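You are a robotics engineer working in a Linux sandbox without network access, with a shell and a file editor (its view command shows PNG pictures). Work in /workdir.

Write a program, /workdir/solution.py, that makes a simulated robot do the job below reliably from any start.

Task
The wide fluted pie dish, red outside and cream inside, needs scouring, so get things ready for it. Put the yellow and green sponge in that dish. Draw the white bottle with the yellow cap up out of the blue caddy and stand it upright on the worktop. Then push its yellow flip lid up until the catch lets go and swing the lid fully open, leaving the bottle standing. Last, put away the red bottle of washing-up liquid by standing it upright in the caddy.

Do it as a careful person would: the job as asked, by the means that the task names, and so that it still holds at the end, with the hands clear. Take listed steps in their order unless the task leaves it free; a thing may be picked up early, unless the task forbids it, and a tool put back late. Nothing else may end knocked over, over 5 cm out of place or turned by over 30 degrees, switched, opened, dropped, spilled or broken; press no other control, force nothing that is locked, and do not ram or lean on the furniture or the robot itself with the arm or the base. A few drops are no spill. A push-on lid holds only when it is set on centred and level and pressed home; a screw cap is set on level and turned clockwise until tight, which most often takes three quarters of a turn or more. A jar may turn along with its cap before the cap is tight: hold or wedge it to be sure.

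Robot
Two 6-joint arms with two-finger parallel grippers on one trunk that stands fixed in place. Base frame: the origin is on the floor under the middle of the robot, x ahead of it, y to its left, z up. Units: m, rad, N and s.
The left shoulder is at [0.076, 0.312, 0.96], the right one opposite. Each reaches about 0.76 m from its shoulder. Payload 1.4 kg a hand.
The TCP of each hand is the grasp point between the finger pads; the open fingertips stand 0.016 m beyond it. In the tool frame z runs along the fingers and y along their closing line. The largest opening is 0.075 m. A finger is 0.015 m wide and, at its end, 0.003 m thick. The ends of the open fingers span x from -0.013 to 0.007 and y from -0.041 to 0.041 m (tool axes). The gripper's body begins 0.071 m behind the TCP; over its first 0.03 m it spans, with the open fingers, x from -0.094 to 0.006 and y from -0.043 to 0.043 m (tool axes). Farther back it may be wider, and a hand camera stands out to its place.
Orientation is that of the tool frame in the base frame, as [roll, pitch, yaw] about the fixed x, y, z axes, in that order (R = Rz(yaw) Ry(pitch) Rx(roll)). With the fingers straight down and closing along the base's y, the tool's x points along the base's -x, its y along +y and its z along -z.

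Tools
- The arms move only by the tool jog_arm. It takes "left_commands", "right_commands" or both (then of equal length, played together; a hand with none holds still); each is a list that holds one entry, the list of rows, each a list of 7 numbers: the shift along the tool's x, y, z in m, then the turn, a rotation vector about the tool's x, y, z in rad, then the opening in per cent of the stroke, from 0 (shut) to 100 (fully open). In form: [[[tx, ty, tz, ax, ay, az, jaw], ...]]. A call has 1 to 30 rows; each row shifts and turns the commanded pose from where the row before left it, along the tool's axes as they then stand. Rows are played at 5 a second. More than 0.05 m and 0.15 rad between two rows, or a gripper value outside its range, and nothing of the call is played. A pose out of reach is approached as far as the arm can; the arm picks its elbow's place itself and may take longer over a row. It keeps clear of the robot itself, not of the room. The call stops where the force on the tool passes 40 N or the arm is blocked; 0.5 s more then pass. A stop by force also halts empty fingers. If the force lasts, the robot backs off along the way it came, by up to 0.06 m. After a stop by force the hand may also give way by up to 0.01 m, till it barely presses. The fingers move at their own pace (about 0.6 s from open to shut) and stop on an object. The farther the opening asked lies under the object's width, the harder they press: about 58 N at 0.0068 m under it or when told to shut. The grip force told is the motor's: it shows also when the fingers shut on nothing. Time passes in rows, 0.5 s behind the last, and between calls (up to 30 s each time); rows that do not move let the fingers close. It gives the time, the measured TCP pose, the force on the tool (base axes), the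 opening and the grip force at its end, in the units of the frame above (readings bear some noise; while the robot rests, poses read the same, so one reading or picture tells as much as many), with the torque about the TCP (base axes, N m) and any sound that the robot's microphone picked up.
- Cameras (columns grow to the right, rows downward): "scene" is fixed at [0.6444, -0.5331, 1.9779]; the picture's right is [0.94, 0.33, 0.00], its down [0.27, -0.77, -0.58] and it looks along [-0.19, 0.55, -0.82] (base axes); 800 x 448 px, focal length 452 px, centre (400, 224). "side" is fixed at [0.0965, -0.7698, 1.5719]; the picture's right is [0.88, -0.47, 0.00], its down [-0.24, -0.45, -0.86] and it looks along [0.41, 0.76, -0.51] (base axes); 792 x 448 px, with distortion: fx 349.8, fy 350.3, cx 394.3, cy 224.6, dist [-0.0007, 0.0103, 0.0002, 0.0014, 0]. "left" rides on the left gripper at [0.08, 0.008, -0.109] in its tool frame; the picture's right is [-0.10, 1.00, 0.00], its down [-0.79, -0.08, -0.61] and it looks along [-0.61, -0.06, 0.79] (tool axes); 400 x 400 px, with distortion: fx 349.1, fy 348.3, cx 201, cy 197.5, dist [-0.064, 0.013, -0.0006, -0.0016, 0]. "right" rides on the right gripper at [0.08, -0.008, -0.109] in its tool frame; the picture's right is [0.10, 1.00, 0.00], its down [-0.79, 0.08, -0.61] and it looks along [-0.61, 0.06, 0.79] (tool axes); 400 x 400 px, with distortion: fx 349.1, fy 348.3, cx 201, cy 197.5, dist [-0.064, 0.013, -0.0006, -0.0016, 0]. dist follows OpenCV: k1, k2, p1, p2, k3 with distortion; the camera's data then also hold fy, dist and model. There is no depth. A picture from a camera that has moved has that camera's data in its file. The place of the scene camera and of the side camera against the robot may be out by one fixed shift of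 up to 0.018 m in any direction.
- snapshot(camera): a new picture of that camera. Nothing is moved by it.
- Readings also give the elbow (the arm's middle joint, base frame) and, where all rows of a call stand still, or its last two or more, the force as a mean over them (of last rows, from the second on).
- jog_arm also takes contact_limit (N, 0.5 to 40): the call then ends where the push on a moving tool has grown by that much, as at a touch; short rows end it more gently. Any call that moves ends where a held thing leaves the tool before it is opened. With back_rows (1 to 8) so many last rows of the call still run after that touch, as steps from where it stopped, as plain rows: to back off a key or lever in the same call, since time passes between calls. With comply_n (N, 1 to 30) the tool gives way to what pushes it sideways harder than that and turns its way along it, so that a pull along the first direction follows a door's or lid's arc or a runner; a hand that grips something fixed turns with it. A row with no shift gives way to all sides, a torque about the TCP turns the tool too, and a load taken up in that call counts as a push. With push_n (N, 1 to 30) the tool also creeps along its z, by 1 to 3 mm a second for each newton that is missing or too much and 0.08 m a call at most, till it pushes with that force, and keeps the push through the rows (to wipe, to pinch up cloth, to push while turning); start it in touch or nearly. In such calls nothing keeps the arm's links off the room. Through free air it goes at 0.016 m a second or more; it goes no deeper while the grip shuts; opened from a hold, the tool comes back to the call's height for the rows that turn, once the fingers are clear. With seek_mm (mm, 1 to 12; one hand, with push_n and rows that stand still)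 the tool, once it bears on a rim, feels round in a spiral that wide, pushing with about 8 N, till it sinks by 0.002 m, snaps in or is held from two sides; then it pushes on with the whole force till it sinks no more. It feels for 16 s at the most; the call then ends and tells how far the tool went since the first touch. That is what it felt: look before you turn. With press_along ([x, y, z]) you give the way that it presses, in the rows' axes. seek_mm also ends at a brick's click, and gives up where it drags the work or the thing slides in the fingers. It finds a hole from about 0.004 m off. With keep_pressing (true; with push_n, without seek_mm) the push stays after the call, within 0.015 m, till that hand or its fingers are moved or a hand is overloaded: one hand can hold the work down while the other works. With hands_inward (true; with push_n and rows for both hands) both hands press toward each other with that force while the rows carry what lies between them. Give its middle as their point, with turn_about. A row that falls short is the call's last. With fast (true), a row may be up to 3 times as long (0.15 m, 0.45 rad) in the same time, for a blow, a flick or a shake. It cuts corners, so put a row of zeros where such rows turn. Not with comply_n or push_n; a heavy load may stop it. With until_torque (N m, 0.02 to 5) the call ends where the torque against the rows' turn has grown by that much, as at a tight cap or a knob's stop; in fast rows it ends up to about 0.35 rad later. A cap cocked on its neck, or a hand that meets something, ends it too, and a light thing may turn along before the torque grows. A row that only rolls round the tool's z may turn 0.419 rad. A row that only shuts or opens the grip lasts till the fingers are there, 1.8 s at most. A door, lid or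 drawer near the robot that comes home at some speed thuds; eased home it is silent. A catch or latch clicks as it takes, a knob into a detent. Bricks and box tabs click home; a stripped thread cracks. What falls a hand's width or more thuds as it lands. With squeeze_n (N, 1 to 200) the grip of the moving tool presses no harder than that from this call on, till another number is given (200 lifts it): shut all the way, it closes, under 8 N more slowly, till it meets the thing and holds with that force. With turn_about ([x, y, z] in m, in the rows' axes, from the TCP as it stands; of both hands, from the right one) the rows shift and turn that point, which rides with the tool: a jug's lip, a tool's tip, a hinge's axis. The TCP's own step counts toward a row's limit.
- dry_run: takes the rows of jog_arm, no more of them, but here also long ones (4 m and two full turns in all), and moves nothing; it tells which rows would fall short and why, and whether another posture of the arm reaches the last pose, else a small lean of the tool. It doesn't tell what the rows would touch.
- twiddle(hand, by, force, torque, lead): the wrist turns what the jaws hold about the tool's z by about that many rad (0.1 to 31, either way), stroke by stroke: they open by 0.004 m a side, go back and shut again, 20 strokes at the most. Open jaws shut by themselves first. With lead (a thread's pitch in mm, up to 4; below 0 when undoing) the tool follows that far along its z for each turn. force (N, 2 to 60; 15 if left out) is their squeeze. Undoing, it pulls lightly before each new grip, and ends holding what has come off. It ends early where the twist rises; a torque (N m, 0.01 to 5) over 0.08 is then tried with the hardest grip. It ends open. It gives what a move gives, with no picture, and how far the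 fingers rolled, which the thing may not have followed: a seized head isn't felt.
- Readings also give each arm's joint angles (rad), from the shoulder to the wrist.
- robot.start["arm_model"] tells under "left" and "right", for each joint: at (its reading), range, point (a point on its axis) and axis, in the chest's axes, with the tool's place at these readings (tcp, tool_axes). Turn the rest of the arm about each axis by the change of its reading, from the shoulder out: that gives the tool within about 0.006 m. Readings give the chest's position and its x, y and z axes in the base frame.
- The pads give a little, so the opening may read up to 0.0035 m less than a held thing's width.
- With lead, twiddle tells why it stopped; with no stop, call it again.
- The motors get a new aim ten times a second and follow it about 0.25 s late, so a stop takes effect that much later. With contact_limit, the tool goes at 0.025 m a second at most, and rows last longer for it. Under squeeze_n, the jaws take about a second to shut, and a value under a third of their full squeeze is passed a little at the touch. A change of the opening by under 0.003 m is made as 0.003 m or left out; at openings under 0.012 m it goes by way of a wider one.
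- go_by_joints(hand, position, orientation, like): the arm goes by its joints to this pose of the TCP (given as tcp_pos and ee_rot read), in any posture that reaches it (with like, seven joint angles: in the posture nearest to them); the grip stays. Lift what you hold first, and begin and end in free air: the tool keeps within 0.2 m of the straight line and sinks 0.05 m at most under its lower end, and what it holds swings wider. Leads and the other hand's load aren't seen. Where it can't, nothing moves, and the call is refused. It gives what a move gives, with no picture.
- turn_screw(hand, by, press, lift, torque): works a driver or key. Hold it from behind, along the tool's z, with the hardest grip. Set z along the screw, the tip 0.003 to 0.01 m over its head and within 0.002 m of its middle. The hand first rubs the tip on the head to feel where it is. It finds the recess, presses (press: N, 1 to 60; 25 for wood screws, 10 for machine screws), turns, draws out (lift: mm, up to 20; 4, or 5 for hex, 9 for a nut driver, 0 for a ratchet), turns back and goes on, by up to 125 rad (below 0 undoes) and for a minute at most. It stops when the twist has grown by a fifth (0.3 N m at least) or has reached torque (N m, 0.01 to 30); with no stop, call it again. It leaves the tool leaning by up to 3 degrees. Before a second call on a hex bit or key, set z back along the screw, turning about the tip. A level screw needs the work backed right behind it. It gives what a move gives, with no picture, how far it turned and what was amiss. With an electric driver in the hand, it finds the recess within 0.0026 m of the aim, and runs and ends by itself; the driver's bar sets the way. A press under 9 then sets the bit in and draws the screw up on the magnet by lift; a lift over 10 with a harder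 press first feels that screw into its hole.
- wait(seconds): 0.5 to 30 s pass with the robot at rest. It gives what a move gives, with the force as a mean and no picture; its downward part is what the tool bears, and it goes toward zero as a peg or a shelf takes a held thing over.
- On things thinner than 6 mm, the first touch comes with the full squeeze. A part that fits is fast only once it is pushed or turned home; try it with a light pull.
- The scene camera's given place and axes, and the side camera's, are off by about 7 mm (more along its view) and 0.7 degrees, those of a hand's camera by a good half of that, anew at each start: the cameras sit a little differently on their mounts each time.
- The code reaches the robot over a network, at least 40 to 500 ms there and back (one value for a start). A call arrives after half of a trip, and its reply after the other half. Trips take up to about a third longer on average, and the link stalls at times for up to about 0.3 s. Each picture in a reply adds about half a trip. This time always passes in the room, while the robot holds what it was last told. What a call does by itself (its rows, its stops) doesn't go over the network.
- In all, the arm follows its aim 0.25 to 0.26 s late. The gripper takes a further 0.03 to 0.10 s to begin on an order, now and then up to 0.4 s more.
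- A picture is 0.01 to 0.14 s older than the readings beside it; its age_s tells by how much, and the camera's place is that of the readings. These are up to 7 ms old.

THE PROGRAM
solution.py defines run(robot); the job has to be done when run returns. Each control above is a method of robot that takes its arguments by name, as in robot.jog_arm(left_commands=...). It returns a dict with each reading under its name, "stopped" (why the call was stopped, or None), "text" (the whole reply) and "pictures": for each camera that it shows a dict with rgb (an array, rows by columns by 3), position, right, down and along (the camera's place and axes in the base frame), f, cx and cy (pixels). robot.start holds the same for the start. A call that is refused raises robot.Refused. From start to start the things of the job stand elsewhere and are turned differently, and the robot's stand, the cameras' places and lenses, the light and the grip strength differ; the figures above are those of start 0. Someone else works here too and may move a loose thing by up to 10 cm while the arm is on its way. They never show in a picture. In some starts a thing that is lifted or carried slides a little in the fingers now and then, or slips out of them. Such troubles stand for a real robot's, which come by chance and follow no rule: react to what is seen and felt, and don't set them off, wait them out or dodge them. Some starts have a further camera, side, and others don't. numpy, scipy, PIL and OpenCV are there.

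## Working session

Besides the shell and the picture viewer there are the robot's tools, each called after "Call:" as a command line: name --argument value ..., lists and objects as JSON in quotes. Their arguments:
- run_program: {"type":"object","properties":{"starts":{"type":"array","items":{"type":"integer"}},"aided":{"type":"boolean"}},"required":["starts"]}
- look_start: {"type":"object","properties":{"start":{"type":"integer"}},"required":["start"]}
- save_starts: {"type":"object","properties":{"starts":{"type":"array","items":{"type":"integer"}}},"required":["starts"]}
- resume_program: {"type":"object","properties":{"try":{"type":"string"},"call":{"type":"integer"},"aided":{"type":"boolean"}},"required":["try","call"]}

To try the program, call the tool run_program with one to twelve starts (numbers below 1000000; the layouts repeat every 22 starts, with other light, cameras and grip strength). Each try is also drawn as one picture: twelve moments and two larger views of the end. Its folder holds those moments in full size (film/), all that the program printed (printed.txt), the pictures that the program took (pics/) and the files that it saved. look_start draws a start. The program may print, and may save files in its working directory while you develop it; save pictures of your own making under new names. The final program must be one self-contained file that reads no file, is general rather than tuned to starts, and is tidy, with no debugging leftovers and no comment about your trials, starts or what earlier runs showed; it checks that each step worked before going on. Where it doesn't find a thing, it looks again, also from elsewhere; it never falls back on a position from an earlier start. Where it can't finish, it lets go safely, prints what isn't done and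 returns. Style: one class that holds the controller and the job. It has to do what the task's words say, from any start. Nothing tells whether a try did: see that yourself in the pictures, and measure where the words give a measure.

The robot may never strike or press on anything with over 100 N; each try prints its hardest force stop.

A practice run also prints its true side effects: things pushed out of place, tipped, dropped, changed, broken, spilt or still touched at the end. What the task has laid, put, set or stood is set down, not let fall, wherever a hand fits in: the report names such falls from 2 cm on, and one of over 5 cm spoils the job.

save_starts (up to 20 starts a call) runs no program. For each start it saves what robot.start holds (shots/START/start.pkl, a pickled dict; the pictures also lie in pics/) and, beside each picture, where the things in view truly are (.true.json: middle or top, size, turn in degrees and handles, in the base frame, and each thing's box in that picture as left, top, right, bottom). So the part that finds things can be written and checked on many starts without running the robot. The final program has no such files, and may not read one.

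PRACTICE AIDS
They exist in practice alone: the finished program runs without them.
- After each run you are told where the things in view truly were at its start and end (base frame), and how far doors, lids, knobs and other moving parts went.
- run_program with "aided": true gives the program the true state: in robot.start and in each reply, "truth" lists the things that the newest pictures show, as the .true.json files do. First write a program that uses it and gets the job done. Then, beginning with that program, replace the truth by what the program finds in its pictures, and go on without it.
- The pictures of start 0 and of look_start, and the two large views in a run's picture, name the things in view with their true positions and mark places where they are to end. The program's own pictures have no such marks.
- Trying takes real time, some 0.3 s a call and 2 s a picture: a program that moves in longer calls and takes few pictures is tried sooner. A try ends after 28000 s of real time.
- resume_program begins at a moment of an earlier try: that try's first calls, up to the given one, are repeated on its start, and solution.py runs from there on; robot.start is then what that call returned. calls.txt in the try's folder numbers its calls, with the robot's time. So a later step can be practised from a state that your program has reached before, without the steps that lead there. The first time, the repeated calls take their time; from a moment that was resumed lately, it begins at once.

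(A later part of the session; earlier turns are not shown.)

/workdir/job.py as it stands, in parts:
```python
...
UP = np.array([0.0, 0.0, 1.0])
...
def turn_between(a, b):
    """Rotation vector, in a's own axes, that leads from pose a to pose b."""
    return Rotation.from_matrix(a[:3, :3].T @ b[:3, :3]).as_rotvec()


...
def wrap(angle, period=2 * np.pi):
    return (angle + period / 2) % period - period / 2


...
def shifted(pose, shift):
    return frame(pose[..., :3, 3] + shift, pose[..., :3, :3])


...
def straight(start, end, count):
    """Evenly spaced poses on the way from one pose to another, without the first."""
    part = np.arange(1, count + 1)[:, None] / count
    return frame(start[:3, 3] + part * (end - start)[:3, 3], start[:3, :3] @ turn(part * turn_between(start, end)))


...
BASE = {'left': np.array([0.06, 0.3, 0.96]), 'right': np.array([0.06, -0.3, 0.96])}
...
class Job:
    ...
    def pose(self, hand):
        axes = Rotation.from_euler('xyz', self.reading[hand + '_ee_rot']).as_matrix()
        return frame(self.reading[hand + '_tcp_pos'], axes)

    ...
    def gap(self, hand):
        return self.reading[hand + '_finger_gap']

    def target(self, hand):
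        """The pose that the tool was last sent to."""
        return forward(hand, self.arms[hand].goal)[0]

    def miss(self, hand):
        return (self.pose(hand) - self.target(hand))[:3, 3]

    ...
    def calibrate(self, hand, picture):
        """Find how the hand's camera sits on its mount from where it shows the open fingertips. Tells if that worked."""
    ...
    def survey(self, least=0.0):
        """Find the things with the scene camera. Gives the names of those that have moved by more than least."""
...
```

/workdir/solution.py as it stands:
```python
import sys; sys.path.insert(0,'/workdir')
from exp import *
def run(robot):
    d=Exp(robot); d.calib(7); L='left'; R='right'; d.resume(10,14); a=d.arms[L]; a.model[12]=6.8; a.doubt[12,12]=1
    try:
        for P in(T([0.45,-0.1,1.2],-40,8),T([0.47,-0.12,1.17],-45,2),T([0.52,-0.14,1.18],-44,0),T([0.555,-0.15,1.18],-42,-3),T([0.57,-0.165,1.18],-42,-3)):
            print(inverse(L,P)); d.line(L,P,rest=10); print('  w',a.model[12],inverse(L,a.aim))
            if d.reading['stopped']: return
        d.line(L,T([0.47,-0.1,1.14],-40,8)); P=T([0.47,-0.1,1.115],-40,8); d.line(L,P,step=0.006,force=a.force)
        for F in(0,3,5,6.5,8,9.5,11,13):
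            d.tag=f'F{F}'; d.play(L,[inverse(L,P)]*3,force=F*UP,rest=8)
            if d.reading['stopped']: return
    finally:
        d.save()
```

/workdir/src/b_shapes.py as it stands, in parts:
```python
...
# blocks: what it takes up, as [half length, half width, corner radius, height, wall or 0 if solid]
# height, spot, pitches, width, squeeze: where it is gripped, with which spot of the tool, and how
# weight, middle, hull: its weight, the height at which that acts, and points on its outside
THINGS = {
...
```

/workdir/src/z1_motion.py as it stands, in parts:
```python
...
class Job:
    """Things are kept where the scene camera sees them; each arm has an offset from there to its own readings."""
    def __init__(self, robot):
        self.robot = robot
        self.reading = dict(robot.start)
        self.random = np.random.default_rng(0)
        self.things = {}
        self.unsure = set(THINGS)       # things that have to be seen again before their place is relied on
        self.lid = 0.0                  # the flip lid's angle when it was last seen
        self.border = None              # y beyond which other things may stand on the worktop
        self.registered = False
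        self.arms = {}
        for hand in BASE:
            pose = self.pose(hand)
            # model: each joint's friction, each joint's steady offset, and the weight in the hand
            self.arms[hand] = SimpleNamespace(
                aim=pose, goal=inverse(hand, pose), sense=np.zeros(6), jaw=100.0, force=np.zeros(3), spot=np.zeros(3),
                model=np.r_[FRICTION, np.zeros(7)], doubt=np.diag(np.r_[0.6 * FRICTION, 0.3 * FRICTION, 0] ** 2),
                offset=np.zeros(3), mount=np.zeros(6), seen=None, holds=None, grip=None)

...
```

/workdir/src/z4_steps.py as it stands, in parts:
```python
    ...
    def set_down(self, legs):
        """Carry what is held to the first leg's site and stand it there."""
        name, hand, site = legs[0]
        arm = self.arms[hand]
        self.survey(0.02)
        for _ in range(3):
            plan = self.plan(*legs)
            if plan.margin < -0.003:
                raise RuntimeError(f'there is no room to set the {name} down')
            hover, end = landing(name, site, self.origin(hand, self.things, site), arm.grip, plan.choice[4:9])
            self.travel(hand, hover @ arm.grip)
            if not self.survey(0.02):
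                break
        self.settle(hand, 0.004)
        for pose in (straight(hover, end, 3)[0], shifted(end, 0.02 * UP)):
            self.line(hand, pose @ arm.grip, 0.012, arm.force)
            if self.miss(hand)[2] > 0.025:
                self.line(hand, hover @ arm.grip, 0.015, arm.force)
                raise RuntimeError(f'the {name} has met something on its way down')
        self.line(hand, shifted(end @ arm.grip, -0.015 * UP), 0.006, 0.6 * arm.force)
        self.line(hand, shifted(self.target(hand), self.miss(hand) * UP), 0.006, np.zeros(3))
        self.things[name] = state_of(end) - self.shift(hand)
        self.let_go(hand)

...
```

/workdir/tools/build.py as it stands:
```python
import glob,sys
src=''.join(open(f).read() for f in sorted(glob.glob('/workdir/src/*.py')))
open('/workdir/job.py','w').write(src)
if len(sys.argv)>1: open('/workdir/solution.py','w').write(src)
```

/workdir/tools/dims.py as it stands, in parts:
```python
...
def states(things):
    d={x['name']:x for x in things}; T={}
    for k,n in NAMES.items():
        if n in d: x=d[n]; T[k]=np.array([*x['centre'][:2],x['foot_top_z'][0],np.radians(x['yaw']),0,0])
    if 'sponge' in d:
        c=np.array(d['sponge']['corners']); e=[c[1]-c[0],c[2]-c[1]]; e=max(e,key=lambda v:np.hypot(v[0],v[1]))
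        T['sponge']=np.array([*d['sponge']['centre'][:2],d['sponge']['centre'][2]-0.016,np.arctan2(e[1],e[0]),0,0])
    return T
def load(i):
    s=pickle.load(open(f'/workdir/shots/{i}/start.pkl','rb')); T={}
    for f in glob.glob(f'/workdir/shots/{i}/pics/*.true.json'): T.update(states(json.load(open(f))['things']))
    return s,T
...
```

View /workdir/start0/pics/000_scene.png

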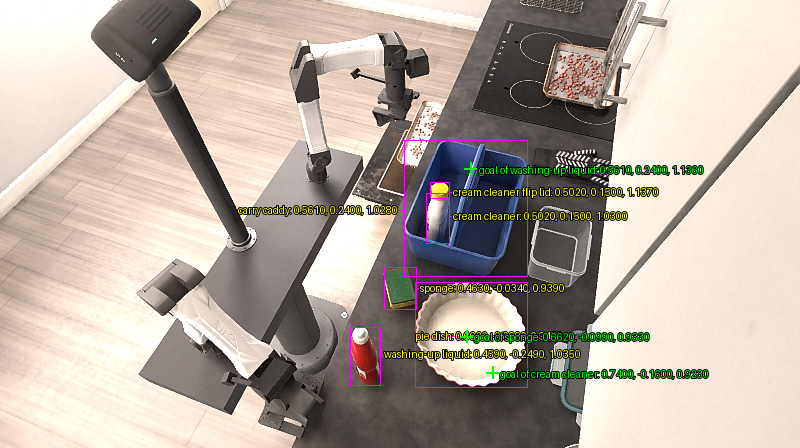

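```bash
cd /workdir; python3 - <<'E'
import re
def sub(f,a,b):
    s=open(f).read(); assert s.count(a)==1,(f,a,s.count(a)); open(f,'w').write(s.replace(a,b))
sub('src/z1_motion.py',"        self.registered = False\n","        self.registered = False\n        self.legs = ()                  # the way that the held thing is to go\n")
sub('src/z4_steps.py',"        for pose in (straight(hover, end, 3)[0], shifted(end, 0.02 * UP)):\n","        for pose in straight(hover, end, 6)[[1, 4]]:\n")
sub('src/b_shapes.py',"# height, spot, pitches, width, squeeze: where it is gripped, with which spot of the tool, and how\n","# height, spot, width, squeeze: where it is gripped, with which spot of the tool, how wide it is there and how hard\n# grips: bounds of the hand's pitch and tilt on it, and of how far off its middle it may be taken\n")
E
python3 tools/build.py
cat > tools/s2.py <<'E'
from dims import *
class R:
    class Refused(Exception): pass
KEY=dict(white='white bottle',red='red bottle')
for i in range(int(sys.argv[1]),int(sys.argv[2])):
    st,T=load(i); r=R(); r.start=st; j=Job(r); j.picture=lambda c:st['pictures'][c]
    t=time.time(); ok={h:j.calibrate(h,st['pictures'][h]) for h in BASE}; t1=time.time()
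    j.survey(); t2=time.time()
    o=[]
    for k in T:
        n=KEY.get(k,k)
        if n in j.things:
            e=j.things[n]-T[k]; o.append(f"{k}({e[0]*1e3:3.0f},{e[1]*1e3:3.0f},{np.degrees(wrap(e[3],np.pi)) if k!='dish' else 0:3.0f})")
        else: o.append(k+' MISSING')
    print(i,[ (ok[h],np.round(j.arms[h].mount[:3]*1e3,1).tolist()) for h in BASE],*o,f'{t1-t:.1f} {t2-t1:.1f}',flush=True)
E
export OMP_NUM_THREADS=1; (python3 tools/s2.py 0 20 > /tmp/a.txt 2>&1 &  python3 tools/s2.py 20 40 > /tmp/b.txt 2>&1; wait); cat /tmp/a.txt /tmp/b.txt
```

```text
0 [(np.True_, [-0.6, -1.5, 0.5]), (np.True_, [1.5, 3.6, -2.4])] dish( -3,  8,  0) caddy(  1, 14,  0) white( -0,  9,  0) red( -0,  9, -2) sponge(  1,  9, -1) 0.1 1.6
1 [(np.True_, [-2.1, -2.8, 6.7]), (np.True_, [2.7, 2.4, -3.9])] dish( 17, 23,  0) caddy( 11, 21,  1) white( 16, 16, -0) red( 11, 17, -4) sponge(  9, 19, -1) 0.1 1.9
2 [(np.True_, [-0.5, -3.2, 1.8]), (np.True_, [3.2, -1.1, -6.5])] dish( 16,-58,  0) caddy(  4,-37,  2) white(  0,-51,  0) red( -0,-61, -0) sponge( -3,-52,  5) 0.1 1.9
3 [(np.True_, [9.2, 2.5, -2.7]), (np.True_, [0.9, -2.7, -7.6])] dish( -8,  4,  0) caddy( -5, -3, -0) white( -5, -6,  0) red MISSING sponge( -3,  4, -0) 0.1 1.9
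4 [(np.True_, [-0.2, 3.0, -0.8]), (np.True_, [-0.4, -0.7, -7.5])] dish( 18, -4,  0) caddy( 11, -3,  0) white( 12, -5, -0) red(  9, -5,  4) sponge( 11, -4,  2) 0.1 1.9
5 [(np.True_, [4.4, -1.0, -5.8]), (np.True_, [0.7, -1.0, 2.8])] dish( 27,-18,  0) caddy( 29, -8, -0) white( 30,-20, -0) red( 26,-24,  8) sponge( 26,-17,  1) 0.1 2.0
6 [(np.True_, [-7.1, 0.1, -4.6]), (np.True_, [2.0, -2.8, -6.3])] dish( -3, -1,  0) caddy( -5, -2, -0) white( -4,-10, -0) red( -7, -6, -3) sponge( -9, -6, -0) 0.1 1.7
7 [(np.True_, [3.5, 2.5, -1.0]), (np.True_, [-9.2, -0.5, 2.9])] dish( 11, -2,  0) caddy(  9,  8, -0) white(  7, 15,  0) red(  5,  1,  1) sponge(  6,  3, -0) 0.1 1.7
8 [(np.True_, [-1.6, -4.3, 0.9]), (np.True_, [4.4, -3.1, -8.0])] dish(  2,  1,  0) caddy(  5,  7,  0) white(  2,  8, -0) red(  5,  2, -1) sponge(  5,  1,  1) 0.1 1.8
9 [(np.True_, [2.0, -0.4, 0.2]), (np.True_, [3.2, 0.4, -3.1])] dish(-18, 22,  0) caddy(-24, 25,  0) white(-19, 26,  0) red(-19, 19,  1) sponge(-23, 21,  0) 0.1 1.9
10 [(np.True_, [-7.8, -1.8, 3.0]), (np.True_, [-0.8, -2.6, -0.5])] dish(-21,-10,  0) caddy(-15,-11, -1) white(-14,-15, -0) red(-18,-12, -8) sponge(-18,-10, -0) 0.1 1.7
11 [(np.True_, [-1.2, -3.2, 2.6]), (np.True_, [-4.2, 3.2, 5.4])] dish( 19, 14,  0) caddy( 15, 22, -0) white( 17, 23,  0) red( 12, 16, -0) sponge( 13, 17, -0) 0.1 1.8
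12 [(np.True_, [1.1, 2.2, 0.8]), (np.True_, [1.6, 2.3, -6.3])] dish(  3,-12,  0) caddy(  6,-10, -1) white(  6, -3,  0) red(  3,-10,  7) sponge(  5, -7, -0) 0.1 1.7
13 [(np.True_, [9.0, 2.6, -6.4]), (np.True_, [8.4, -2.4, -5.8])] dish( -9,-22,  0) caddy(  3,-16, -1) white(  3,-19, -0) red( -5,-20, -3) sponge( -3,-16, -1) 0.1 2.0
14 [(np.False_, [0.0, 0.0, 0.0]), (np.True_, [-4.7, -1.3, -0.6])] dish( -3, 13,  0) caddy( -1,  6, -0) white(  1,  5, -0) red( -1, 11,  0) sponge( -0,  9,  0) 0.1 1.8
15 [(np.True_, [1.1, -0.3, -1.2]), (np.True_, [3.5, 0.1, -4.3])] dish( 18,  5,  0) caddy( 18,  5, -0) white( 19, -3, -0) red( 20,  1,  1) sponge( 18,  3, -3) 0.1 1.7
16 [(np.True_, [4.8, -5.5, -5.1]), (np.True_, [-1.4, -2.5, -0.8])] dish(  7, 38,  0) caddy(  5, 23,  0) white(  6, 26,  0) red(  7, 40, -9) sponge( 11, 36,  0) 0.1 2.0
17 [(np.True_, [2.9, 2.1, -0.5]), (np.True_, [0.9, 0.3, 0.9])] dish( 14,-10,  0) caddy( 11, -8, -0) white( 10,-14, -0) red(  7,-12, -4) sponge(  9,-10, -1) 0.1 2.1
18 [(np.True_, [0.1, -0.5, 0.3]), (np.True_, [3.6, 2.4, -2.6])] dish( -9, 10,  0) caddy( -6, 24, -0) white( -8, 26,  0) red( -7, 12, -1) sponge( -9, 14, -0) 0.1 1.7
19 [(np.True_, [0.7, 1.5, -2.1]), (np.True_, [-2.0, -1.3, -1.7])] dish(  9, 15,  0) caddy( -0, 38,  1) white(  3, 50,  0) red(  1, 27,  3) sponge( -1, 30, -0) 0.1 1.7
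20 [(np.True_, [-3.2, 1.1, 0.2]), (np.True_, [-2.6, 1.2, -2.8])] dish(  8,-30,  0) caddy(  6,-18, -0) white(  7,-25, -0) red(  4,-29, -2) sponge(  4,-23, -1) 0.1 2.0
21 [(np.True_, [0.0, -1.8, 1.6]), (np.True_, [3.2, -5.0, -0.1])] dish(  6, 22,  0) caddy(  7, 42, -1) white(  1, 49, -0) red(  3, 28,  5) sponge(  2, 34,  1) 0.1 1.8
22 [(np.True_, [2.2, 3.0, -4.5]), (np.True_, [3.0, -1.4, -0.3])] dish(  1, 11,  0) caddy( -7,  8,  1) white(-11,  6,  0) red( -4,  7,  7) sponge( -7,  9,  1) 0.1 1.7
23 [(np.True_, [0.6, 0.6, -1.8]), (np.True_, [3.1, 1.4, -0.8])] dish(  6, -6,  0) caddy(  6, -6,  0) white(  7, -3,  0) red(  8, -3, -2) sponge(  7, -7, -0) 0.1 1.8
24 [(np.True_, [4.0, 2.6, -4.4]), (np.True_, [-3.0, 1.1, 0.3])] dish( 18,  2,  0) caddy( 15,  2,  0) white( 16, -2,  0) red( 16,  4, -0) sponge( 15,  3,  2) 0.1 1.7
25 [(np.True_, [-1.3, 2.2, 4.0]), (np.True_, [-9.3, -3.1, 2.4])] dish(  5,  2,  0) caddy( -1, 11, -0) white( -2,  2,  0) red( -2,  4, -1) sponge( -2,  4,  1) 0.1 1.8
26 [(np.True_, [-3.3, 1.4, -7.0]), (np.True_, [1.0, -1.5, 1.0])] dish( -1, -9,  0) caddy( -1, -9, -1) white( -1,-15, -0) red( -7,-12,  6) sponge( -6, -9, -1) 0.1 1.9
27 [(np.True_, [1.2, 1.6, -6.8]), (np.True_, [5.8, -2.2, -5.7])] dish( 28,-43,  0) caddy( 19,-26,  1) white( 18,-40, -0) red( 15,-56,  7) sponge( 12,-44,  1) 0.1 2.2
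28 [(np.True_, [4.0, 0.9, -12.6]), (np.True_, [1.8, 0.8, -2.6])] dish( 22,-19,  0) caddy(  9, -6, -0) white( 13,-20, -0) red(  8,-21, -4) sponge(  6,-16,  0) 0.1 1.9
29 [(np.True_, [2.9, -7.1, -1.3]), (np.True_, [5.9, -4.4, -11.1])] dish(  3, -1,  0) caddy(  4, 12, -0) white(  3, 14, -0) red(  0,  3, -1) sponge(  1,  7, -1) 0.1 1.9
30 [(np.True_, [2.4, 8.3, -2.6]), (np.True_, [6.3, 5.6, -5.4])] dish(  1,-19,  0) caddy(  3,-21, -1) white(  3,-23, -0) red( -3,-20,  4) sponge( -3,-19,  0) 0.1 1.9
31 [(np.True_, [-0.1, -0.6, -9.3]), (np.True_, [2.7, 0.5, 2.5])] dish(-18, 12,  0) caddy(-15, 23, -0) white(-17, 27,  0) red(-15, 12,  1) sponge(-17, 15,  1) 0.1 1.7
32 [(np.True_, [-2.9, -6.1, -3.1]), (np.True_, [7.8, 1.5, -10.1])] dish( 28,-10,  0) caddy( 26, -5, -0) white( 24, -4,  0) red( 20, -4, -3) sponge( 23, -6, -1) 0.1 1.9
33 [(np.True_, [1.6, -5.7, -3.2]), (np.True_, [-4.0, -2.4, -3.6])] dish( 26, -4,  0) caddy( 24, -3, -0) white( 28,-11, -0) red( 22,-12, -2) sponge( 21, -7,  0) 0.1 1.9
34 [(np.True_, [1.8, 2.2, 3.1]), (np.True_, [3.4, -3.4, -5.3])] dish(  1,-37,  0) caddy( -2,-20, -0) white( -5,-14, -0) red( -8,-30,  9) sponge( -3,-29,-15) 0.1 2.1
35 [(np.True_, [-0.9, 1.5, 2.8]), (np.True_, [-1.8, 0.1, -4.0])] dish( -8, -2,  0) caddy( -3, -0,  0) white(  1, -3, -0) red( -4, -3,  1) sponge( -5, -2,  1) 0.1 2.3
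36 [(np.False_, [0.0, 0.0, 0.0]), (np.True_, [-2.2, -4.6, -2.9])] dish(-17, -4,  0) caddy(-16,-11, -0) white(-17,-14,  0) red(-17,-11, -2) sponge(-16, -8, -1) 0.1 1.8
37 [(np.True_, [1.9, -1.4, -5.7]), (np.True_, [-1.6, -0.8, -1.7])] dish( -9, -8,  0) caddy( -8,-11,  0) white( -9,-17,  0) red( -7,-15,  1) sponge( -8,-13, -3) 0.2 1.8
38 [(np.True_, [-2.0, 0.5, -1.5]), (np.True_, [-3.7, 2.1, 1.0])] dish( 16, 27,  0) caddy( 11, 40,  0) white( 12, 42,  0) red(  5, 29, -2) sponge(  6, 32,  1) 0.1 1.8
39 [(np.True_, [0.8, 1.2, -4.1]), (np.True_, [1.6, -1.2, -0.9])] dish( 17,-28,  0) caddy( 11,-25, -0) white( 13,-23, -0) red(  7,-36, -2) sponge(  4,-25,  0) 0.1 1.7
```

```bash
cd /workdir; cat > dev.py <<'E'
import sys,os,pickle,time,copy,glob,traceback
sys.path[:0]=['/workdir','/workdir/tools']
import job
from job import *
from dims import states
np.set_printoptions(precision=4,suppress=True,linewidth=220)
KEY=dict(white='white bottle',red='red bottle')
def mm(v): return '('+','.join(f'{x*1e3:.0f}' for x in v)+')'
def st(s): return f'({s[0]:.3f},{s[1]:.3f},{s[2]:.3f},{np.degrees(s[3]):.0f})'
class Spy:
    def __init__(s,r): s.r=r; s.start=r.start; s.Refused=r.Refused; s.n=0; s.truth={}; s.T={}; s.log=[]; s.note(r.start)
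    def note(s,rep):
        t=rep.get('truth')
        if t:
            for x in (t['things'] if isinstance(t,dict) else t): s.truth[x['name']]=x
            s.T={KEY.get(k,k):v for k,v in states(list(s.truth.values())).items()}
        if rep.get('stopped'): print('  !!stopped',s.n,rep['stopped'])
        for k in rep:
            if any(w in k for w in('reach','sound','hear','short','clear')): print('  !!',s.n,k,rep[k])
        s.log.append((s.n,{k:v for k,v in rep.items() if k!='pictures'}))
        return rep
    def __getattr__(s,n):
        def f(**k):
            rep=getattr(s.r,n)(**k); s.n+=1; return s.note(rep)
        return f
class Dev(Job):
    def __init__(s,robot,resume=None):
        super().__init__(Spy(robot)); s.saved={}; s.resumed=bool(resume)
        if resume:
            run,k=resume; old=pickle.load(open(glob.glob(f'/workdir/runs/{run:03d}_*')[0]+'/states.pkl','rb'))[k]
            rd=old.pop('reading')|s.reading; arms=old.pop('arms')
            for h in arms: s.arms[h].__dict__.update(arms[h].__dict__)
            s.__dict__.update(old); s.reading=rd; s.robot.n=k; s.resumed=True
    def keep(s):
        d={k:v for k,v in s.__dict__.items() if k not in('robot','saved')}; d['reading']=d['reading']|{'pictures':{}}
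        s.saved[s.robot.n]=copy.deepcopy(d)
    def where(s):
        return '>'.join(f.name for f in traceback.extract_stack() if f.filename.endswith('job.py') and f.name not in('run','<lambda>','play','bring'))
    def get_ready(s):
        if not s.resumed: super().get_ready()
    def calibrate(s,h,p):
        r=super().calibrate(h,p); print('  calib',h,r,mm(s.arms[h].mount)); return r
    def play(s,h,*a,**k):
        try: super().play(h,*a,**k)
        finally:
            A=s.arms[h]; P=s.pose(h); G=s.target(h); z=P[:3,2]
            print(f"[{s.robot.n}] {s.reading['time']:.1f} {h[0].upper()} {s.where()} p={mm(P[:3,3])} hp={np.degrees(np.arctan2(z[1],z[0])):.0f},{np.degrees(np.arcsin(-z[2])):.0f} e={mm((P-G)[:3,3])} {np.degrees(np.linalg.norm(turn_between(P,G))):.1f}d aim={mm((A.aim-P)[:3,3])} w={A.model[12]:.1f} gap={s.gap(h)*1e3:.1f}")
            s.keep()
    def jaws(s,h,*a):
        super().jaws(h,*a); print(f"[{s.robot.n}] {s.reading['time']:.1f} {h[0].upper()} jaws {a} gap={s.gap(h)*1e3:.1f} force={s.reading[h+'_grasp_force']} e={mm(s.miss(h))}"); s.keep()
    def survey(s,*a):
        r=super().survey(*a); T=s.robot.T
        print(f'[{s.robot.n}] survey',sorted(r) if a else '','unsure',sorted(s.unsure),*[f"{n[0]}{st(v)}"+(mm((v-T[n])[:2]) if n in T else '') for n,v in s.things.items()])
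        if T: print('      TRUE',*[f"{n[0]}{st(v)}" for n,v in T.items()],'tilts',[(n[:5],x.get('tilt')) for n,x in s.robot.truth.items() if x.get('tilt')],'lid',s.robot.truth.get('cream cleaner flip lid',{}).get('now'))
        s.keep(); return r
    def sight(s,h,n,reach):
        old=job.locate; got=[]
        def loc(*a): r=old(*a); got.append(r); return r
        job.locate=loc
        try: return super().sight(h,n,reach)
        finally:
            job.locate=old; T=s.robot.T
            if got: print(f'[{s.robot.n}] sight',h[0].upper(),n,st(got[0][0]),f'sup {got[0][1]:.2f} offset',mm(s.arms[h].offset),('vs true '+mm((got[0][0]-T[n])[:3])+f' {np.degrees(wrap(got[0][0][3]-T[n][3],np.pi)):.0f}') if n in T else '')
    def see_lid(s):
        super().see_lid(); print(f'[{s.robot.n}] lid {np.degrees(s.lid):.0f} true',s.robot.truth.get('cream cleaner flip lid',{}).get('now'))
    def plan(s,*legs):
        p=super().plan(*legs)
        if any(a.holds for a in s.arms.values()): print('  replan',legs,p.choice.round(3),f'margin {p.margin*1e3:.0f} cost {p.cost:.2f}')
        return p
    def best_plan(s,*a):
        p=super().best_plan(*a); print('  plan',p.legs,p.choice.round(3),f'margin {p.margin*1e3:.0f} cost {p.cost:.2f}'); return p
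def go(robot,resume=None,cls=Dev):
    j=cls(robot,resume)
    try: j.run()
    finally: pickle.dump(j.saved,open('states.pkl','wb')); pickle.dump(j.robot.log,open('log.pkl','wb'))
E
cat > tools/devsol.sh <<'E'
#!/bin/bash
# usage: devsol.sh [RUN CALL]
cd /workdir; python3 tools/build.py
R=None; [ -n "$1" ] && R="($1,$2)"
printf "import sys\nsys.path.insert(0,'/workdir')\nimport dev\ndef run(robot): dev.go(robot,$R)\n" > solution.py
E
chmod +x tools/devsol.sh; tools/devsol.sh; export OMP_NUM_THREADS=1; python3 tools/mock3.py 7 8
```

```text
7 7s rows 531 calls 70 pics 27 34 34 |sRd(21) 27 34 20 |wLw(29) 64 31 54 |lid 48 56 57 47 |rRc(21) 73 29 60
```

Call:
run_program --starts '[0]' --aided true

```text
start 0: the program ran to its end; ended at 394 s after 189 calls; force stops 0; side effects: none; picture: runs/015_start0/film.png
truly, at the start (base frame, m): sponge middle [0.463, -0.034, 0.939]; pie dish middle [0.662, -0.099, 0.945], turned -92.0 degrees; cream cleaner middle [0.502, 0.15, 1.03], turned -90.0 degrees; main worktop top [0.74, -0.16, 0.923], turned -90.0 degrees; cream cleaner flip lid middle [0.502, 0.15, 1.137], turned to -0.0 degrees (shut 0.0, open 150.0); washing-up liquid middle [0.459, -0.249, 1.035], turned -48.0 degrees; carry caddy middle [0.561, 0.24, 1.028], turned -90.0 degrees; grey-blue bowl middle [0.511, -0.55, 0.965], turned -90.0 degrees; kitchen scale tare button middle [0.65, -0.595, 0.942], slid to -0.0 (shut 0.0, open 0.002)
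truly, at the end (base frame, m): sponge middle [0.653, -0.096, 0.946]; pie dish middle [0.662, -0.099, 0.945], turned -92.0 degrees; cream cleaner middle [0.442, -0.087, 1.026], turned -66.0 degrees; main worktop top [0.74, -0.16, 0.923], turned -90.0 degrees; cream cleaner flip lid middle [0.442, -0.087, 1.133], turned to -0.0 degrees (shut 0.0, open 150.0); washing-up liquid middle [0.459, -0.249, 1.035], turned -48.0 degrees; carry caddy middle [0.561, 0.24, 1.028], turned -90.0 degrees; grey-blue bowl middle [0.511, -0.55, 0.965], turned -90.0 degrees
truly, parts that move: cream cleaner flip lid turns from 0 (shut) to 150 (open) degrees: -0 at the start, -0 to -0 on the way, -0 at the end; kitchen scale tare button slides from 0 (shut) to 2 (open) mm: -0 at the start, -0 to -0 on the way, -0 at the end; cutlery drawer slides from 0 (shut) to 420 (open) mm: 0 at the start, 0 to 0 on the way, 0 at the end; oven function knob turns from 0 (shut) to 315 (open) degrees: 135 at the start, 135 to 135 on the way, 135 at the end; front lid clip turns from 0 (shut) to 90 (open) degrees: 0 at the start, 0 to 0 on the way, 0 at the end; right lid clip turns from 0 (shut) to 90 (open) degrees: 0 at the start, 0 to 0 on the way, 0 at the end; left lid clip turns from 0 (shut) to 90 (open) degrees: 0 at the start, 0 to 0 on the way, 0 at the end; back lid clip turns from 0 (shut) to 90 (open) degrees: 0 at the start, 0 to 0 on the way, 0 at the end
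4) d(0.661,-0.094,0.923,-90)(-1,5) s(0.653,-0.088,0.931,-171)(0,8)
      TRUE d(0.662,-0.099,0.923,-92) c(0.561,0.240,0.923,-90) w(0.442,-0.087,0.923,-66) r(0.459,-0.249,0.923,-48) s(0.653,-0.096,0.930,-171) tilts [] lid -0.0
Next: open the flip lid
[176] 366.2 L open_lid>close_in>travel>swing p=(499,177,1258) hp=-70,10 e=(9,-0,-12) 1.8d aim=(2,4,-1) w=0.0 gap=75.1
[177] sight L white bottle (0.550,0.100,1.164,-70) sup 0.21 offset (84,155,223) vs true (108,187,241) -4
Trouble: the left camera does not show the white bottle where it should be
[178] 367.7 R jaws (0.075,) gap=74.8 force=0.1 e=(-5,2,0)
[179] 368.9 L jaws (0.075,) gap=75.1 force=0.0 e=(9,-0,-12)
[180] 373.3 L recover>let_go>park>travel>swing p=(274,298,1175) hp=-0,32 e=(-6,-2,-5) 1.6d aim=(0,3,-2) w=0.0 gap=75.1
[181] survey  unsure [] w(0.443,-0.078,0.923,-70)(1,9) r(0.459,-0.240,0.923,-50)(-0,9) c(0.562,0.254,0.923,-90)(1,14) d(0.661,-0.094,0.923,-90)(-1,5) s(0.653,-0.088,0.931,-171)(0,8)
      TRUE d(0.662,-0.099,0.923,-92) c(0.561,0.240,0.923,-90) w(0.442,-0.087,0.923,-66) r(0.459,-0.249,0.923,-48) s(0.653,-0.096,0.930,-171) tilts [] lid -0.0
Next: open the flip lid
[182] 380.4 L open_lid>close_in>travel>swing p=(500,182,1262) hp=-69,10 e=(10,5,-8) 1.5d aim=(2,3,-5) w=0.0 gap=75.1
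[183] sight L white bottle (0.551,0.106,1.168,-70) sup 0.21 offset (84,155,223) vs true (109,193,245) -4
Trouble: the left camera does not show the white bottle where it should be
[184] 382.0 R jaws (0.075,) gap=74.8 force=0.1 e=(-5,2,0)
[185] 383.3 L jaws (0.075,) gap=75.1 force=0.1 e=(10,5,-8)
[186] 387.6 L recover>let_go>park>travel>swing p=(276,300,1173) hp=-0,31 e=(-3,0,-7) 1.1d aim=(-1,0,0) w=0.0 gap=75.1
[187] survey  unsure [] w(0.443,-0.078,0.923,-70)(1,9) r(0.459,-0.240,0.923,-49)(-0,9) c(0.562,0.254,0.923,-90)(1,14) d(0.662,-0.094,0.923,-90)(-0,5) s(0.653,-0.088,0.931,-171)(0,8)
      TRUE d(0.662,-0.099,0.923,-92) c(0.561,0.240,0.923,-90) w(0.442,-0.087,0.923,-66) r(0.459,-0.249,0.923,-48) s(0.653,-0.096,0.930,-171) tilts [] lid -0.0
Next: open the flip lid
[188] 394.1 L open_lid>close_in>travel>swing p=(492,180,1269) hp=-70,10 e=(2,3,-1) 0.8d aim=(4,1,-3) w=0.0 gap=75.1
[189] sight L white bottle (0.546,0.092,1.156,-72) sup 0.28 offset (84,155,223) vs true (104,179,233) -6
Trouble: the left camera does not show the white bottle where it should be
Not done: put the sponge in the dish
Not done: stand the white bottle on the worktop
Not done: open the flip lid
Not done: stand the red bottle in the caddy
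```

```bash
cd /workdir; head -120 runs/015_start0/printed.txt | cut -c1-260
```

```text
  calib left True (-1,-1,0,-1,1,2)
  calib right True (1,4,-2,-1,1,2)
[1] 1.9 L get_ready>line p=(270,460,999) hp=0,80 e=(0,-2,-1) 0.4d aim=(0,-2,2) w=0.0 gap=75.1
[2] 4.3 L get_ready>swing p=(277,301,1179) hp=0,30 e=(-3,1,-1) 0.3d aim=(1,-0,6) w=0.0 gap=75.1
[3] 6.8 R get_ready>line p=(270,-379,1003) hp=-1,80 e=(0,-1,3) 0.5d aim=(-0,-0,3) w=0.0 gap=75.1
[4] 9.6 R get_ready>swing p=(278,-300,1180) hp=0,30 e=(-2,0,1) 0.1d aim=(0,0,4) w=0.0 gap=75.1
[5] survey  unsure [] w(0.502,0.159,0.923,-90)(-0,9) r(0.459,-0.240,0.923,-50)(0,9) c(0.562,0.254,0.923,-90)(1,14) d(0.659,-0.092,0.923,-90)(-3,7) s(0.464,-0.025,0.923,-58)(1,9)
      TRUE d(0.662,-0.099,0.923,-92) c(0.561,0.240,0.923,-90) w(0.502,0.150,0.927,-90) r(0.459,-0.249,0.923,-48) s(0.463,-0.034,0.923,122) tilts [] lid -0.0
[6] 14.0 R register>travel>swing p=(364,-255,1193) hp=9,45 e=(2,0,-3) 0.3d aim=(-0,0,0) w=0.0 gap=75.1
[7] sight R red bottle (0.458,-0.250,0.920,-48) sup 0.90 offset (-1,-10,-3) vs true (-1,-1,-3) -0
[8] 17.0 R register>park>travel>swing p=(282,-299,1178) hp=-0,30 e=(2,1,-1) 0.4d aim=(-5,-1,-1) w=0.0 gap=75.1
[9] survey  unsure [] w(0.503,0.156,0.927,-90)(1,6) r(0.459,-0.240,0.923,-49)(-0,9) c(0.562,0.254,0.923,-90)(1,14) d(0.666,-0.092,0.923,-90)(4,7) s(0.464,-0.025,0.923,-59)(1,9)
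      TRUE d(0.662,-0.099,0.923,-92) c(0.561,0.240,0.923,-90) w(0.502,0.150,0.927,-90) r(0.459,-0.249,0.923,-48) s(0.463,-0.034,0.923,122) tilts [] lid -0.0
Next: put the sponge in the dish
  plan (('sponge', 'right', 'dish'),) [ 1.853  1.173 -0.303  0.01   0.002 -0.015  0.42   0.014  0.111] margin 20 cost 2.00
[10] 25.1 R pick_up>close_in>travel>swing p=(464,-94,1033) hp=87,62 e=(-0,-3,-0) 0.8d aim=(-0,-1,-5) w=0.0 gap=75.1
[11] sight R sponge (0.461,-0.032,0.918,-59) sup 0.94 offset (-3,-8,-5) vs true (-2,2,-5) -1
[12] 27.2 R pick_up>close_in>line p=(465,-60,979) hp=86,62 e=(1,2,-4) 0.4d aim=(-1,-1,-1) w=0.0 gap=75.1
[13] 28.2 R pick_up>close_in>settle p=(465,-63,984) hp=86,61 e=(1,-1,0) 0.3d aim=(1,-2,9) w=0.0 gap=75.1
[14] sight R sponge (0.462,-0.033,0.919,-59) sup 0.97 offset (-2,-8,-4) vs true (-1,1,-4) -1
[15] 30.2 R pick_up>close_in>line p=(467,-43,951) hp=85,62 e=(0,-2,6) 0.1d aim=(-1,2,-9) w=0.0 gap=75.1
[16] 33.6 R jaws (0, 10) gap=40.8 force=6.8 e=(2,1,3)
[17] 35.9 R pick_up>line p=(467,-40,972) hp=86,61 e=(-0,1,2) 0.2d aim=(-1,2,-1) w=0.0 gap=37.7
[18] 37.2 R pick_up>line p=(468,-42,992) hp=85,62 e=(1,-1,2) 0.4d aim=(-0,1,-2) w=0.0 gap=37.7
[19] survey [] unsure ['sponge'] w(0.503,0.156,0.927,-90)(1,6) r(0.459,-0.240,0.923,-49)(-0,9) c(0.562,0.254,0.923,-90)(1,14) d(0.666,-0.092,0.923,-90)(4,7) s(0.469,-0.022,0.977,-59)(2,5)
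      TRUE d(0.662,-0.099,0.923,-92) c(0.561,0.240,0.923,-90) w(0.502,0.150,0.927,-90) r(0.459,-0.249,0.923,-48) s(0.467,-0.027,0.963,122) tilts [] lid -0.0
  replan (('sponge', 'right', 'dish'),) [ 1.357  1.841 -0.006  0.001  0.002 -0.016  0.415  0.013  0.111] margin 28 cost 0.93
[20] 44.3 R set_down>travel>swing p=(618,-108,1029) hp=6,43 e=(-1,-3,-0) 0.2d aim=(2,-2,-1) w=0.0 gap=37.7
[21] survey ['white bottle'] unsure ['sponge'] w(0.504,0.133,0.927,-90)(2,-17) r(0.459,-0.240,0.923,-49)(-0,9) c(0.562,0.254,0.923,-90)(1,14) d(0.666,-0.092,0.923,-90)(4,7) s(0.636,-0.098,1.019,-59)(6,8)
      TRUE d(0.662,-0.099,0.923,-92) c(0.561,0.240,0.923,-90) w(0.502,0.150,0.927,-90) r(0.459,-0.249,0.923,-48) s(0.630,-0.106,1.005,-165) tilts [] lid -0.0
  replan (('sponge', 'right', 'dish'),) [ 0.716  1.315 -0.006  0.     0.002 -0.015  0.418  0.013  0.108] margin 28 cost 0.93
[22] 46.0 R set_down>travel>swing p=(619,-105,1032) hp=6,43 e=(1,-0,2) 0.3d aim=(-0,2,-4) w=0.0 gap=37.7
[23] survey ['white bottle'] unsure ['sponge'] w(0.503,0.156,0.927,-90)(1,6) r(0.459,-0.240,0.923,-49)(-0,9) c(0.562,0.254,0.923,-90)(1,14) d(0.666,-0.092,0.923,-90)(4,7) s(0.638,-0.095,1.022,-59)(5,10)
      TRUE d(0.662,-0.099,0.923,-92) c(0.561,0.240,0.923,-90) w(0.502,0.150,0.927,-90) r(0.459,-0.249,0.923,-48) s(0.633,-0.105,1.008,-165) tilts [] lid -0.0
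  replan (('sponge', 'right', 'dish'),) [-1.606  1.538  0.001 -0.001  0.001 -0.015  0.414  0.016  0.102] margin 28 cost 0.93
[24] 47.6 R set_down>travel>swing p=(617,-105,1026) hp=6,44 e=(1,-0,-4) 0.5d aim=(-2,1,10) w=0.0 gap=37.7
[25] survey ['white bottle'] unsure ['sponge'] w(0.504,0.133,0.927,-90)(2,-17) r(0.459,-0.240,0.923,-49)(-0,9) c(0.562,0.254,0.923,-90)(1,14) d(0.666,-0.092,0.923,-90)(4,7) s(0.635,-0.095,1.015,-59)(5,10)
      TRUE d(0.662,-0.099,0.923,-92) c(0.561,0.240,0.923,-90) w(0.502,0.150,0.927,-90) r(0.459,-0.249,0.923,-48) s(0.630,-0.105,1.000,-165) tilts [] lid -0.0
[26] 49.0 R set_down>settle p=(615,-106,1027) hp=6,44 e=(-1,-1,-3) 0.4d aim=(-1,2,11) w=0.0 gap=37.7
[27] 50.4 R set_down>line p=(620,-104,1012) hp=6,43 e=(-1,0,6) 0.4d aim=(-0,1,4) w=0.0 gap=37.7
[28] 52.0 R set_down>line p=(631,-104,978) hp=5,43 e=(1,-1,7) 0.8d aim=(0,-3,-12) w=0.0 gap=37.7
[29] 54.0 R set_down>line p=(640,-100,961) hp=7,41 e=(8,3,16) 2.9d aim=(-7,-5,-21) w=0.0 gap=37.7
[30] 55.6 R set_down>line p=(636,-103,969) hp=6,42 e=(4,0,8) 1.3d aim=(-2,-4,-10) w=0.0 gap=37.7
[31] 57.0 R jaws (0.075,) gap=74.8 force=0.0 e=(4,-0,8)
[32] 59.5 R set_down>let_go>line p=(569,-107,1026) hp=6,43 e=(2,2,3) 0.5d aim=(-4,-2,5) w=0.0 gap=74.8
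[33] 63.7 R set_down>let_go>park>travel>swing p=(276,-299,1182) hp=-0,29 e=(-4,1,2) 1.0d aim=(-0,-1,-2) w=0.0 gap=74.8
[34] survey  unsure [] w(0.503,0.153,0.927,-90)(1,3) r(0.459,-0.240,0.923,-49)(-0,9) c(0.562,0.254,0.923,-90)(1,14) d(0.660,-0.093,0.923,-90)(-2,6) s(0.654,-0.095,0.949,-173)(1,1)
      TRUE d(0.662,-0.099,0.923,-92) c(0.561,0.240,0.923,-90) w(0.502,0.150,0.927,-90) r(0.459,-0.249,0.923,-48) s(0.653,-0.096,0.930,-171) tilts [] lid -0.0
Next: stand the white bottle on the worktop
  plan (('white bottle', 'left', 'worktop'),) [-0.367  0.262  0.     0.     0.44  -0.084  0.     0.     0.018] margin 25 cost 0.64
[35] 68.1 L pick_up>close_in>travel>swing p=(411,178,1146) hp=-21,16 e=(-2,0,-2) 0.7d aim=(3,-3,-2) w=0.0 gap=75.1
[36] sight L white bottle (0.505,0.152,0.916,-91) sup 1.00 offset (2,-1,-11) vs true (3,2,-11) -1
[37] 69.9 L pick_up>close_in>line p=(465,166,1123) hp=-21,15 e=(0,-1,-1) 0.2d aim=(4,1,5) w=0.0 gap=75.1
[38] sight L white bottle (0.506,0.154,0.918,-91) sup 0.94 offset (3,1,-9) vs true (4,4,-9) -1
[39] 71.9 L pick_up>close_in>line p=(508,155,1114) hp=-21,15 e=(1,1,1) 0.3d aim=(3,0,4) w=0.0 gap=75.1
[40] 73.3 L jaws (0, 200) gap=40.5 force=56.6 e=(2,-1,4)
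[41] 75.3 L pick_up>line p=(506,154,1134) hp=-21,16 e=(-1,-0,-4) 0.7d aim=(8,-2,74) w=0.0 gap=39.1
[42] 78.2 L pick_up>line p=(505,154,1266) hp=-21,14 e=(-1,-0,3) 0.7d aim=(-2,1,66) w=6.6 gap=39.1
[43] survey [] unsure ['white bottle'] w(0.505,0.152,1.080,-91)(-1,-5) r(0.459,-0.240,0.923,-49)(-0,9) c(0.562,0.254,0.923,-90)(1,14) d(0.660,-0.093,0.923,-90)(-2,6) s(0.654,-0.095,0.931,-173)(1,1)
      TRUE d(0.662,-0.099,0.923,-92) c(0.561,0.240,0.923,-90) w(0.506,0.157,1.071,-90) r(0.459,-0.249,0.923,-48) s(0.653,-0.096,0.930,-171) tilts [('cream', 4)] lid -0.0
  replan (('white bottle', 'left', 'worktop'),) [ 2.094  0.219  0.     0.     0.44  -0.085  0.     0.     0.038] margin 28 cost 0.50
[44] 83.8 L set_down>travel>swing p=(444,-83,1153) hp=2,15 e=(0,0,-1) 0.5d aim=(2,2,44) w=6.4 gap=39.1
[45] survey [] unsure ['white bottle'] w(0.440,-0.086,0.967,-91)(2,-2) r(0.459,-0.240,0.923,-49)(-0,9) c(0.562,0.254,0.923,-90)(1,14) d(0.660,-0.093,0.923,-90)(-2,6) s(0.654,-0.095,0.931,-173)(1,1)
      TRUE d(0.662,-0.099,0.923,-92) c(0.561,0.240,0.923,-90) w(0.438,-0.084,0.954,-67) r(0.459,-0.249,0.923,-48) s(0.653,-0.096,0.930,-171) tilts [('cream', 3)] lid -0.0
[46] 85.7 L set_down>line p=(444,-85,1140) hp=3,15 e=(1,-2,0) 0.4d aim=(0,7,52) w=6.4 gap=39.1
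[47] 87.1 L set_down>line p=(444,-86,1122) hp=2,14 e=(1,-3,5) 1.3d aim=(1,4,47) w=6.4 gap=39.1
[48] 88.9 L set_down>line p=(444,-84,1120) hp=2,13 e=(1,-1,26) 3.4d aim=(1,-1,7) w=6.4 gap=39.1
[49] 90.9 L set_down>line p=(448,-86,1120) hp=2,14 e=(5,-3,0) 1.8d aim=(-0,2,1) w=6.4 gap=39.1
[50] 92.3 L jaws (0.075,) gap=75.1 force=0.0 e=(5,-2,0)
[51] 94.5 L set_down>let_go>line p=(359,-89,1143) hp=3,15 e=(2,-2,-0) 0.5d aim=(-3,2,8) w=0.0 gap=75.1
[52] 98.6 L set_down>let_go>park>travel>swing p=(279,302,1187) hp=0,28 e=(-1,2,7) 1.6d aim=(-2,-2,-4) w=0.0 gap=75.1
[53] survey  unsure [] w(0.443,-0.078,0.923,-68)(1,9) r(0.459,-0.240,0.923,-49)(-0,9) c(0.562,0.254,0.923,-90)(1,14) d(0.661,-0.093,0.923,-90)(-1,6) s(0.653,-0.088,0.931,-171)(0,8)
      TRUE d(0.662,-0.099,0.923,-92) c(0.561,0.240,0.923,-90) w(0.442,-0.087,0.923,-66) r(0.459,-0.249,0.923,-48) s(0.653,-0.096,0.930,-171) tilts [] lid -0.0
Next: open the flip lid
[54] 103.2 L open_lid>close_in>travel>swing p=(407,17,1053) hp=-68,16 e=(0,-2,-1) 0.4d aim=(-1,-0,-5) w=0.0 gap=75.1
[55] sight L white bottle (0.457,-0.091,0.919,-68) sup 0.50 offset (15,-13,-4) vs true (15,-4,-4) -2
[56] 105.1 L open_lid>close_in>line p=(439,-42,1044) hp=-68,16 e=(1,1,-0) 0.4d aim=(1,-3,-0) w=0.0 gap=75.1
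[57] 106.1 L open_lid>close_in>settle p=(438,-44,1044) hp=-68,16 e=(0,0,-0) 0.2d aim=(0,-3,-0) w=0.0 gap=75.1
[58] sight L white bottle (0.434,-0.105,0.884,-66) sup 0.26 offset (15,-13,-4) vs true (-8,-18,-39) -0
Trouble: the left camera does not show the white bottle where it should be
[59] 107.6 R jaws (0.075,) gap=74.8 force=0.0 e=(-5,2,1)
[60] 108.8 L jaws (0.075,) gap=75.1 force=0.0 e=(0,-0,-0)
[61] 111.0 L recover>let_go>line p=(405,32,1070) hp=-69,16 e=(-1,-4,1) 0.3d aim=(-2,3,-0) w=0.0 gap=75.1
[62] 115.3 L recover>let_go>park>travel>swing p=(279,299,1183) hp=0,29 e=(-1,-1,3) 1.4d aim=(-2,2,-0) w=0.0 gap=75.1
[63] survey  unsure [] w(0.443,-0.078,0.923,-68)(1,9) r(0.459,-0.240,0.923,-49)(-0,9) c(0.562,0.254,0.923,-90)(1,14) d(0.661,-0.094,0.923,-90)(-1,5) s(0.653,-0.088,0.931,-171)(0,8)
      TRUE d(0.662,-0.099,0.923,-92) c(0.561,0.240,0.923,-90) w(0.442,-0.087,0.923,-66) r(0.459,-0.249,0.923,-48) s(0.653,-0.096,0.930,-171) tilts [] lid -0.0
Next: open the flip lid
[64] 120.7 L open_lid>close_in>travel>swing p=(421,6,1056) hp=-68,16 e=(2,1,-3) 0.2d aim=(-2,-1,-3) w=0.0 gap=75.1
[65] sight L white bottle (0.481,-0.052,0.969,-66) sup 0.53 offset (38,26,46) vs true (39,35,46) -0
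Trouble: the white bottle is not where it was expected
[66] 122.2 R jaws (0.075,) gap=74.8 force=0.1 e=(-5,2,1)
[67] 123.4 L jaws (0.075,) gap=75.1 force=0.0 e=(2,0,-3)
[68] 125.6 L recover>let_go>line p=(389,88,1079) hp=-68,16 e=(2,2,-4) 0.7d aim=(-3,2,0) w=0.0 gap=75.1
[69] 130.1 L recover>let_go>park>travel>swing p=(278,298,1182) hp=-1,29 e=(-2,-2,2) 0.7d aim=(-2,2,2) w=0.0 gap=75.1
[70] survey  unsure [] w(0.443,-0.078,0.923,-66)(1,9) r(0.459,-0.240,0.923,-49)(-0,9) c(0.562,0.254,0.923,-90)(1,14) d(0.661,-0.094,0.923,-90)(-1,5) s(0.653,-0.088,0.931,-171)(0,8)
      TRUE d(0.662,-0.099,0.923,-92) c(0.561,0.240,0.923,-90) w(0.442,-0.087,0.923,-66) r(0.459,-0.249,0.923,-48) s(0.653,-0.096,0.930,-171) tilts [] lid -0.0
Next: open the flip lid
[71] 135.4 L open_lid>close_in>travel>swing p=(438,44,1108) hp=-66,16 e=(-0,0,-1) 0.5d aim=(-1,-2,-4) w=0.0 gap=75.1
[72] sight L white bottle (0.489,-0.015,1.018,-68) sup 0.43 offset (47,63,95) vs true (47,72,95) -2
Trouble: the white bottle is not where it was expected
[73] 136.8 R jaws (0.075,) gap=74.8 force=0.1 e=(-5,2,1)
[74] 138.1 L jaws (0.075,) gap=75.1 force=0.0 e=(-1,0,-1)
[75] 140.3 L recover>let_go>line p=(406,122,1131) hp=-66,16 e=(1,-1,-3) 0.9d aim=(-2,3,7) w=0.0 gap=75.1
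[76] 143.7 L recover>let_go>park>travel>swing p=(280,301,1181) hp=1,30 e=(1,1,1) 0.7d aim=(-4,1,2) w=0.0 gap=75.1
[77] survey  unsure [] w(0.442,-0.078,0.923,-68)(0,9) r(0.459,-0.240,0.923,-49)(-0,9) c(0.562,0.254,0.923,-90)(1,14) d(0.662,-0.094,0.923,-90)(-0,5) s(0.653,-0.088,0.931,-171)(0,8)
      TRUE d(0.662,-0.099,0.923,-92) c(0.561,0.240,0.923,-90) w(0.442,-0.087,0.923,-66) r(0.459,-0.249,0.923,-48) s(0.653,-0.096,0.930,-171) tilts [] lid -0.0
Next: open the flip lid
[78] 149.3 L open_lid>close_in>travel>swing p=(449,82,1157) hp=-68,16 e=(-1,1,-1) 0.2d aim=(1,-2,-2) w=0.0 gap=75.1
[79] sight L white bottle (0.500,0.020,1.067,-67) sup 0.47 offset (58,98,144) vs true (58,107,144) -1
Trouble: the white bottle is not where it was expected
[80] 150.8 R jaws (0.075,) gap=74.8 force=0.0 e=(-5,2,1)
[81] 152.1 L jaws (0.075,) gap=75.1 force=0.2 e=(-1,1,-2)
[82] 154.3 L recover>let_go>line p=(418,162,1182) hp=-67,16 e=(1,1,-2) 0.5d aim=(-3,2,8) w=0.0 gap=75.1
[83] 157.8 L recover>let_go>park>travel>swing p=(278,298,1181) hp=0,30 e=(-2,-2,1) 0.3d aim=(-2,2,-2) w=0.0 gap=75.1
[84] survey  unsure [] w(0.442,-0.078,0.923,-67)(0,9) r(0.459,-0.240,0.923,-49)(-0,9) c(0.562,0.254,0.923,-90)(1,14) d(0.659,-0.091,0.923,-90)(-3,8) s(0.653,-0.088,0.931,-171)(0,8)
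      TRUE d(0.662,-0.099,0.923,-92) c(0.561,0.240,0.923,-90) w(0.442,-0.087,0.923,-66) r(0.459,-0.249,0.923,-48) s(0.653,-0.096,0.930,-171) tilts [] lid -0.0
Next: open the flip lid
[85] 163.2 L open_lid>close_in>travel>swing p=(464,122,1208) hp=-67,16 e=(4,6,0) 0.6d aim=(1,1,2) w=0.0 gap=75.1
[86] sight L white bottle (0.513,0.053,1.109,-69) sup 0.36 offset (71,131,186) vs true (71,140,186) -3
Trouble: the white bottle is not where it was expected
```

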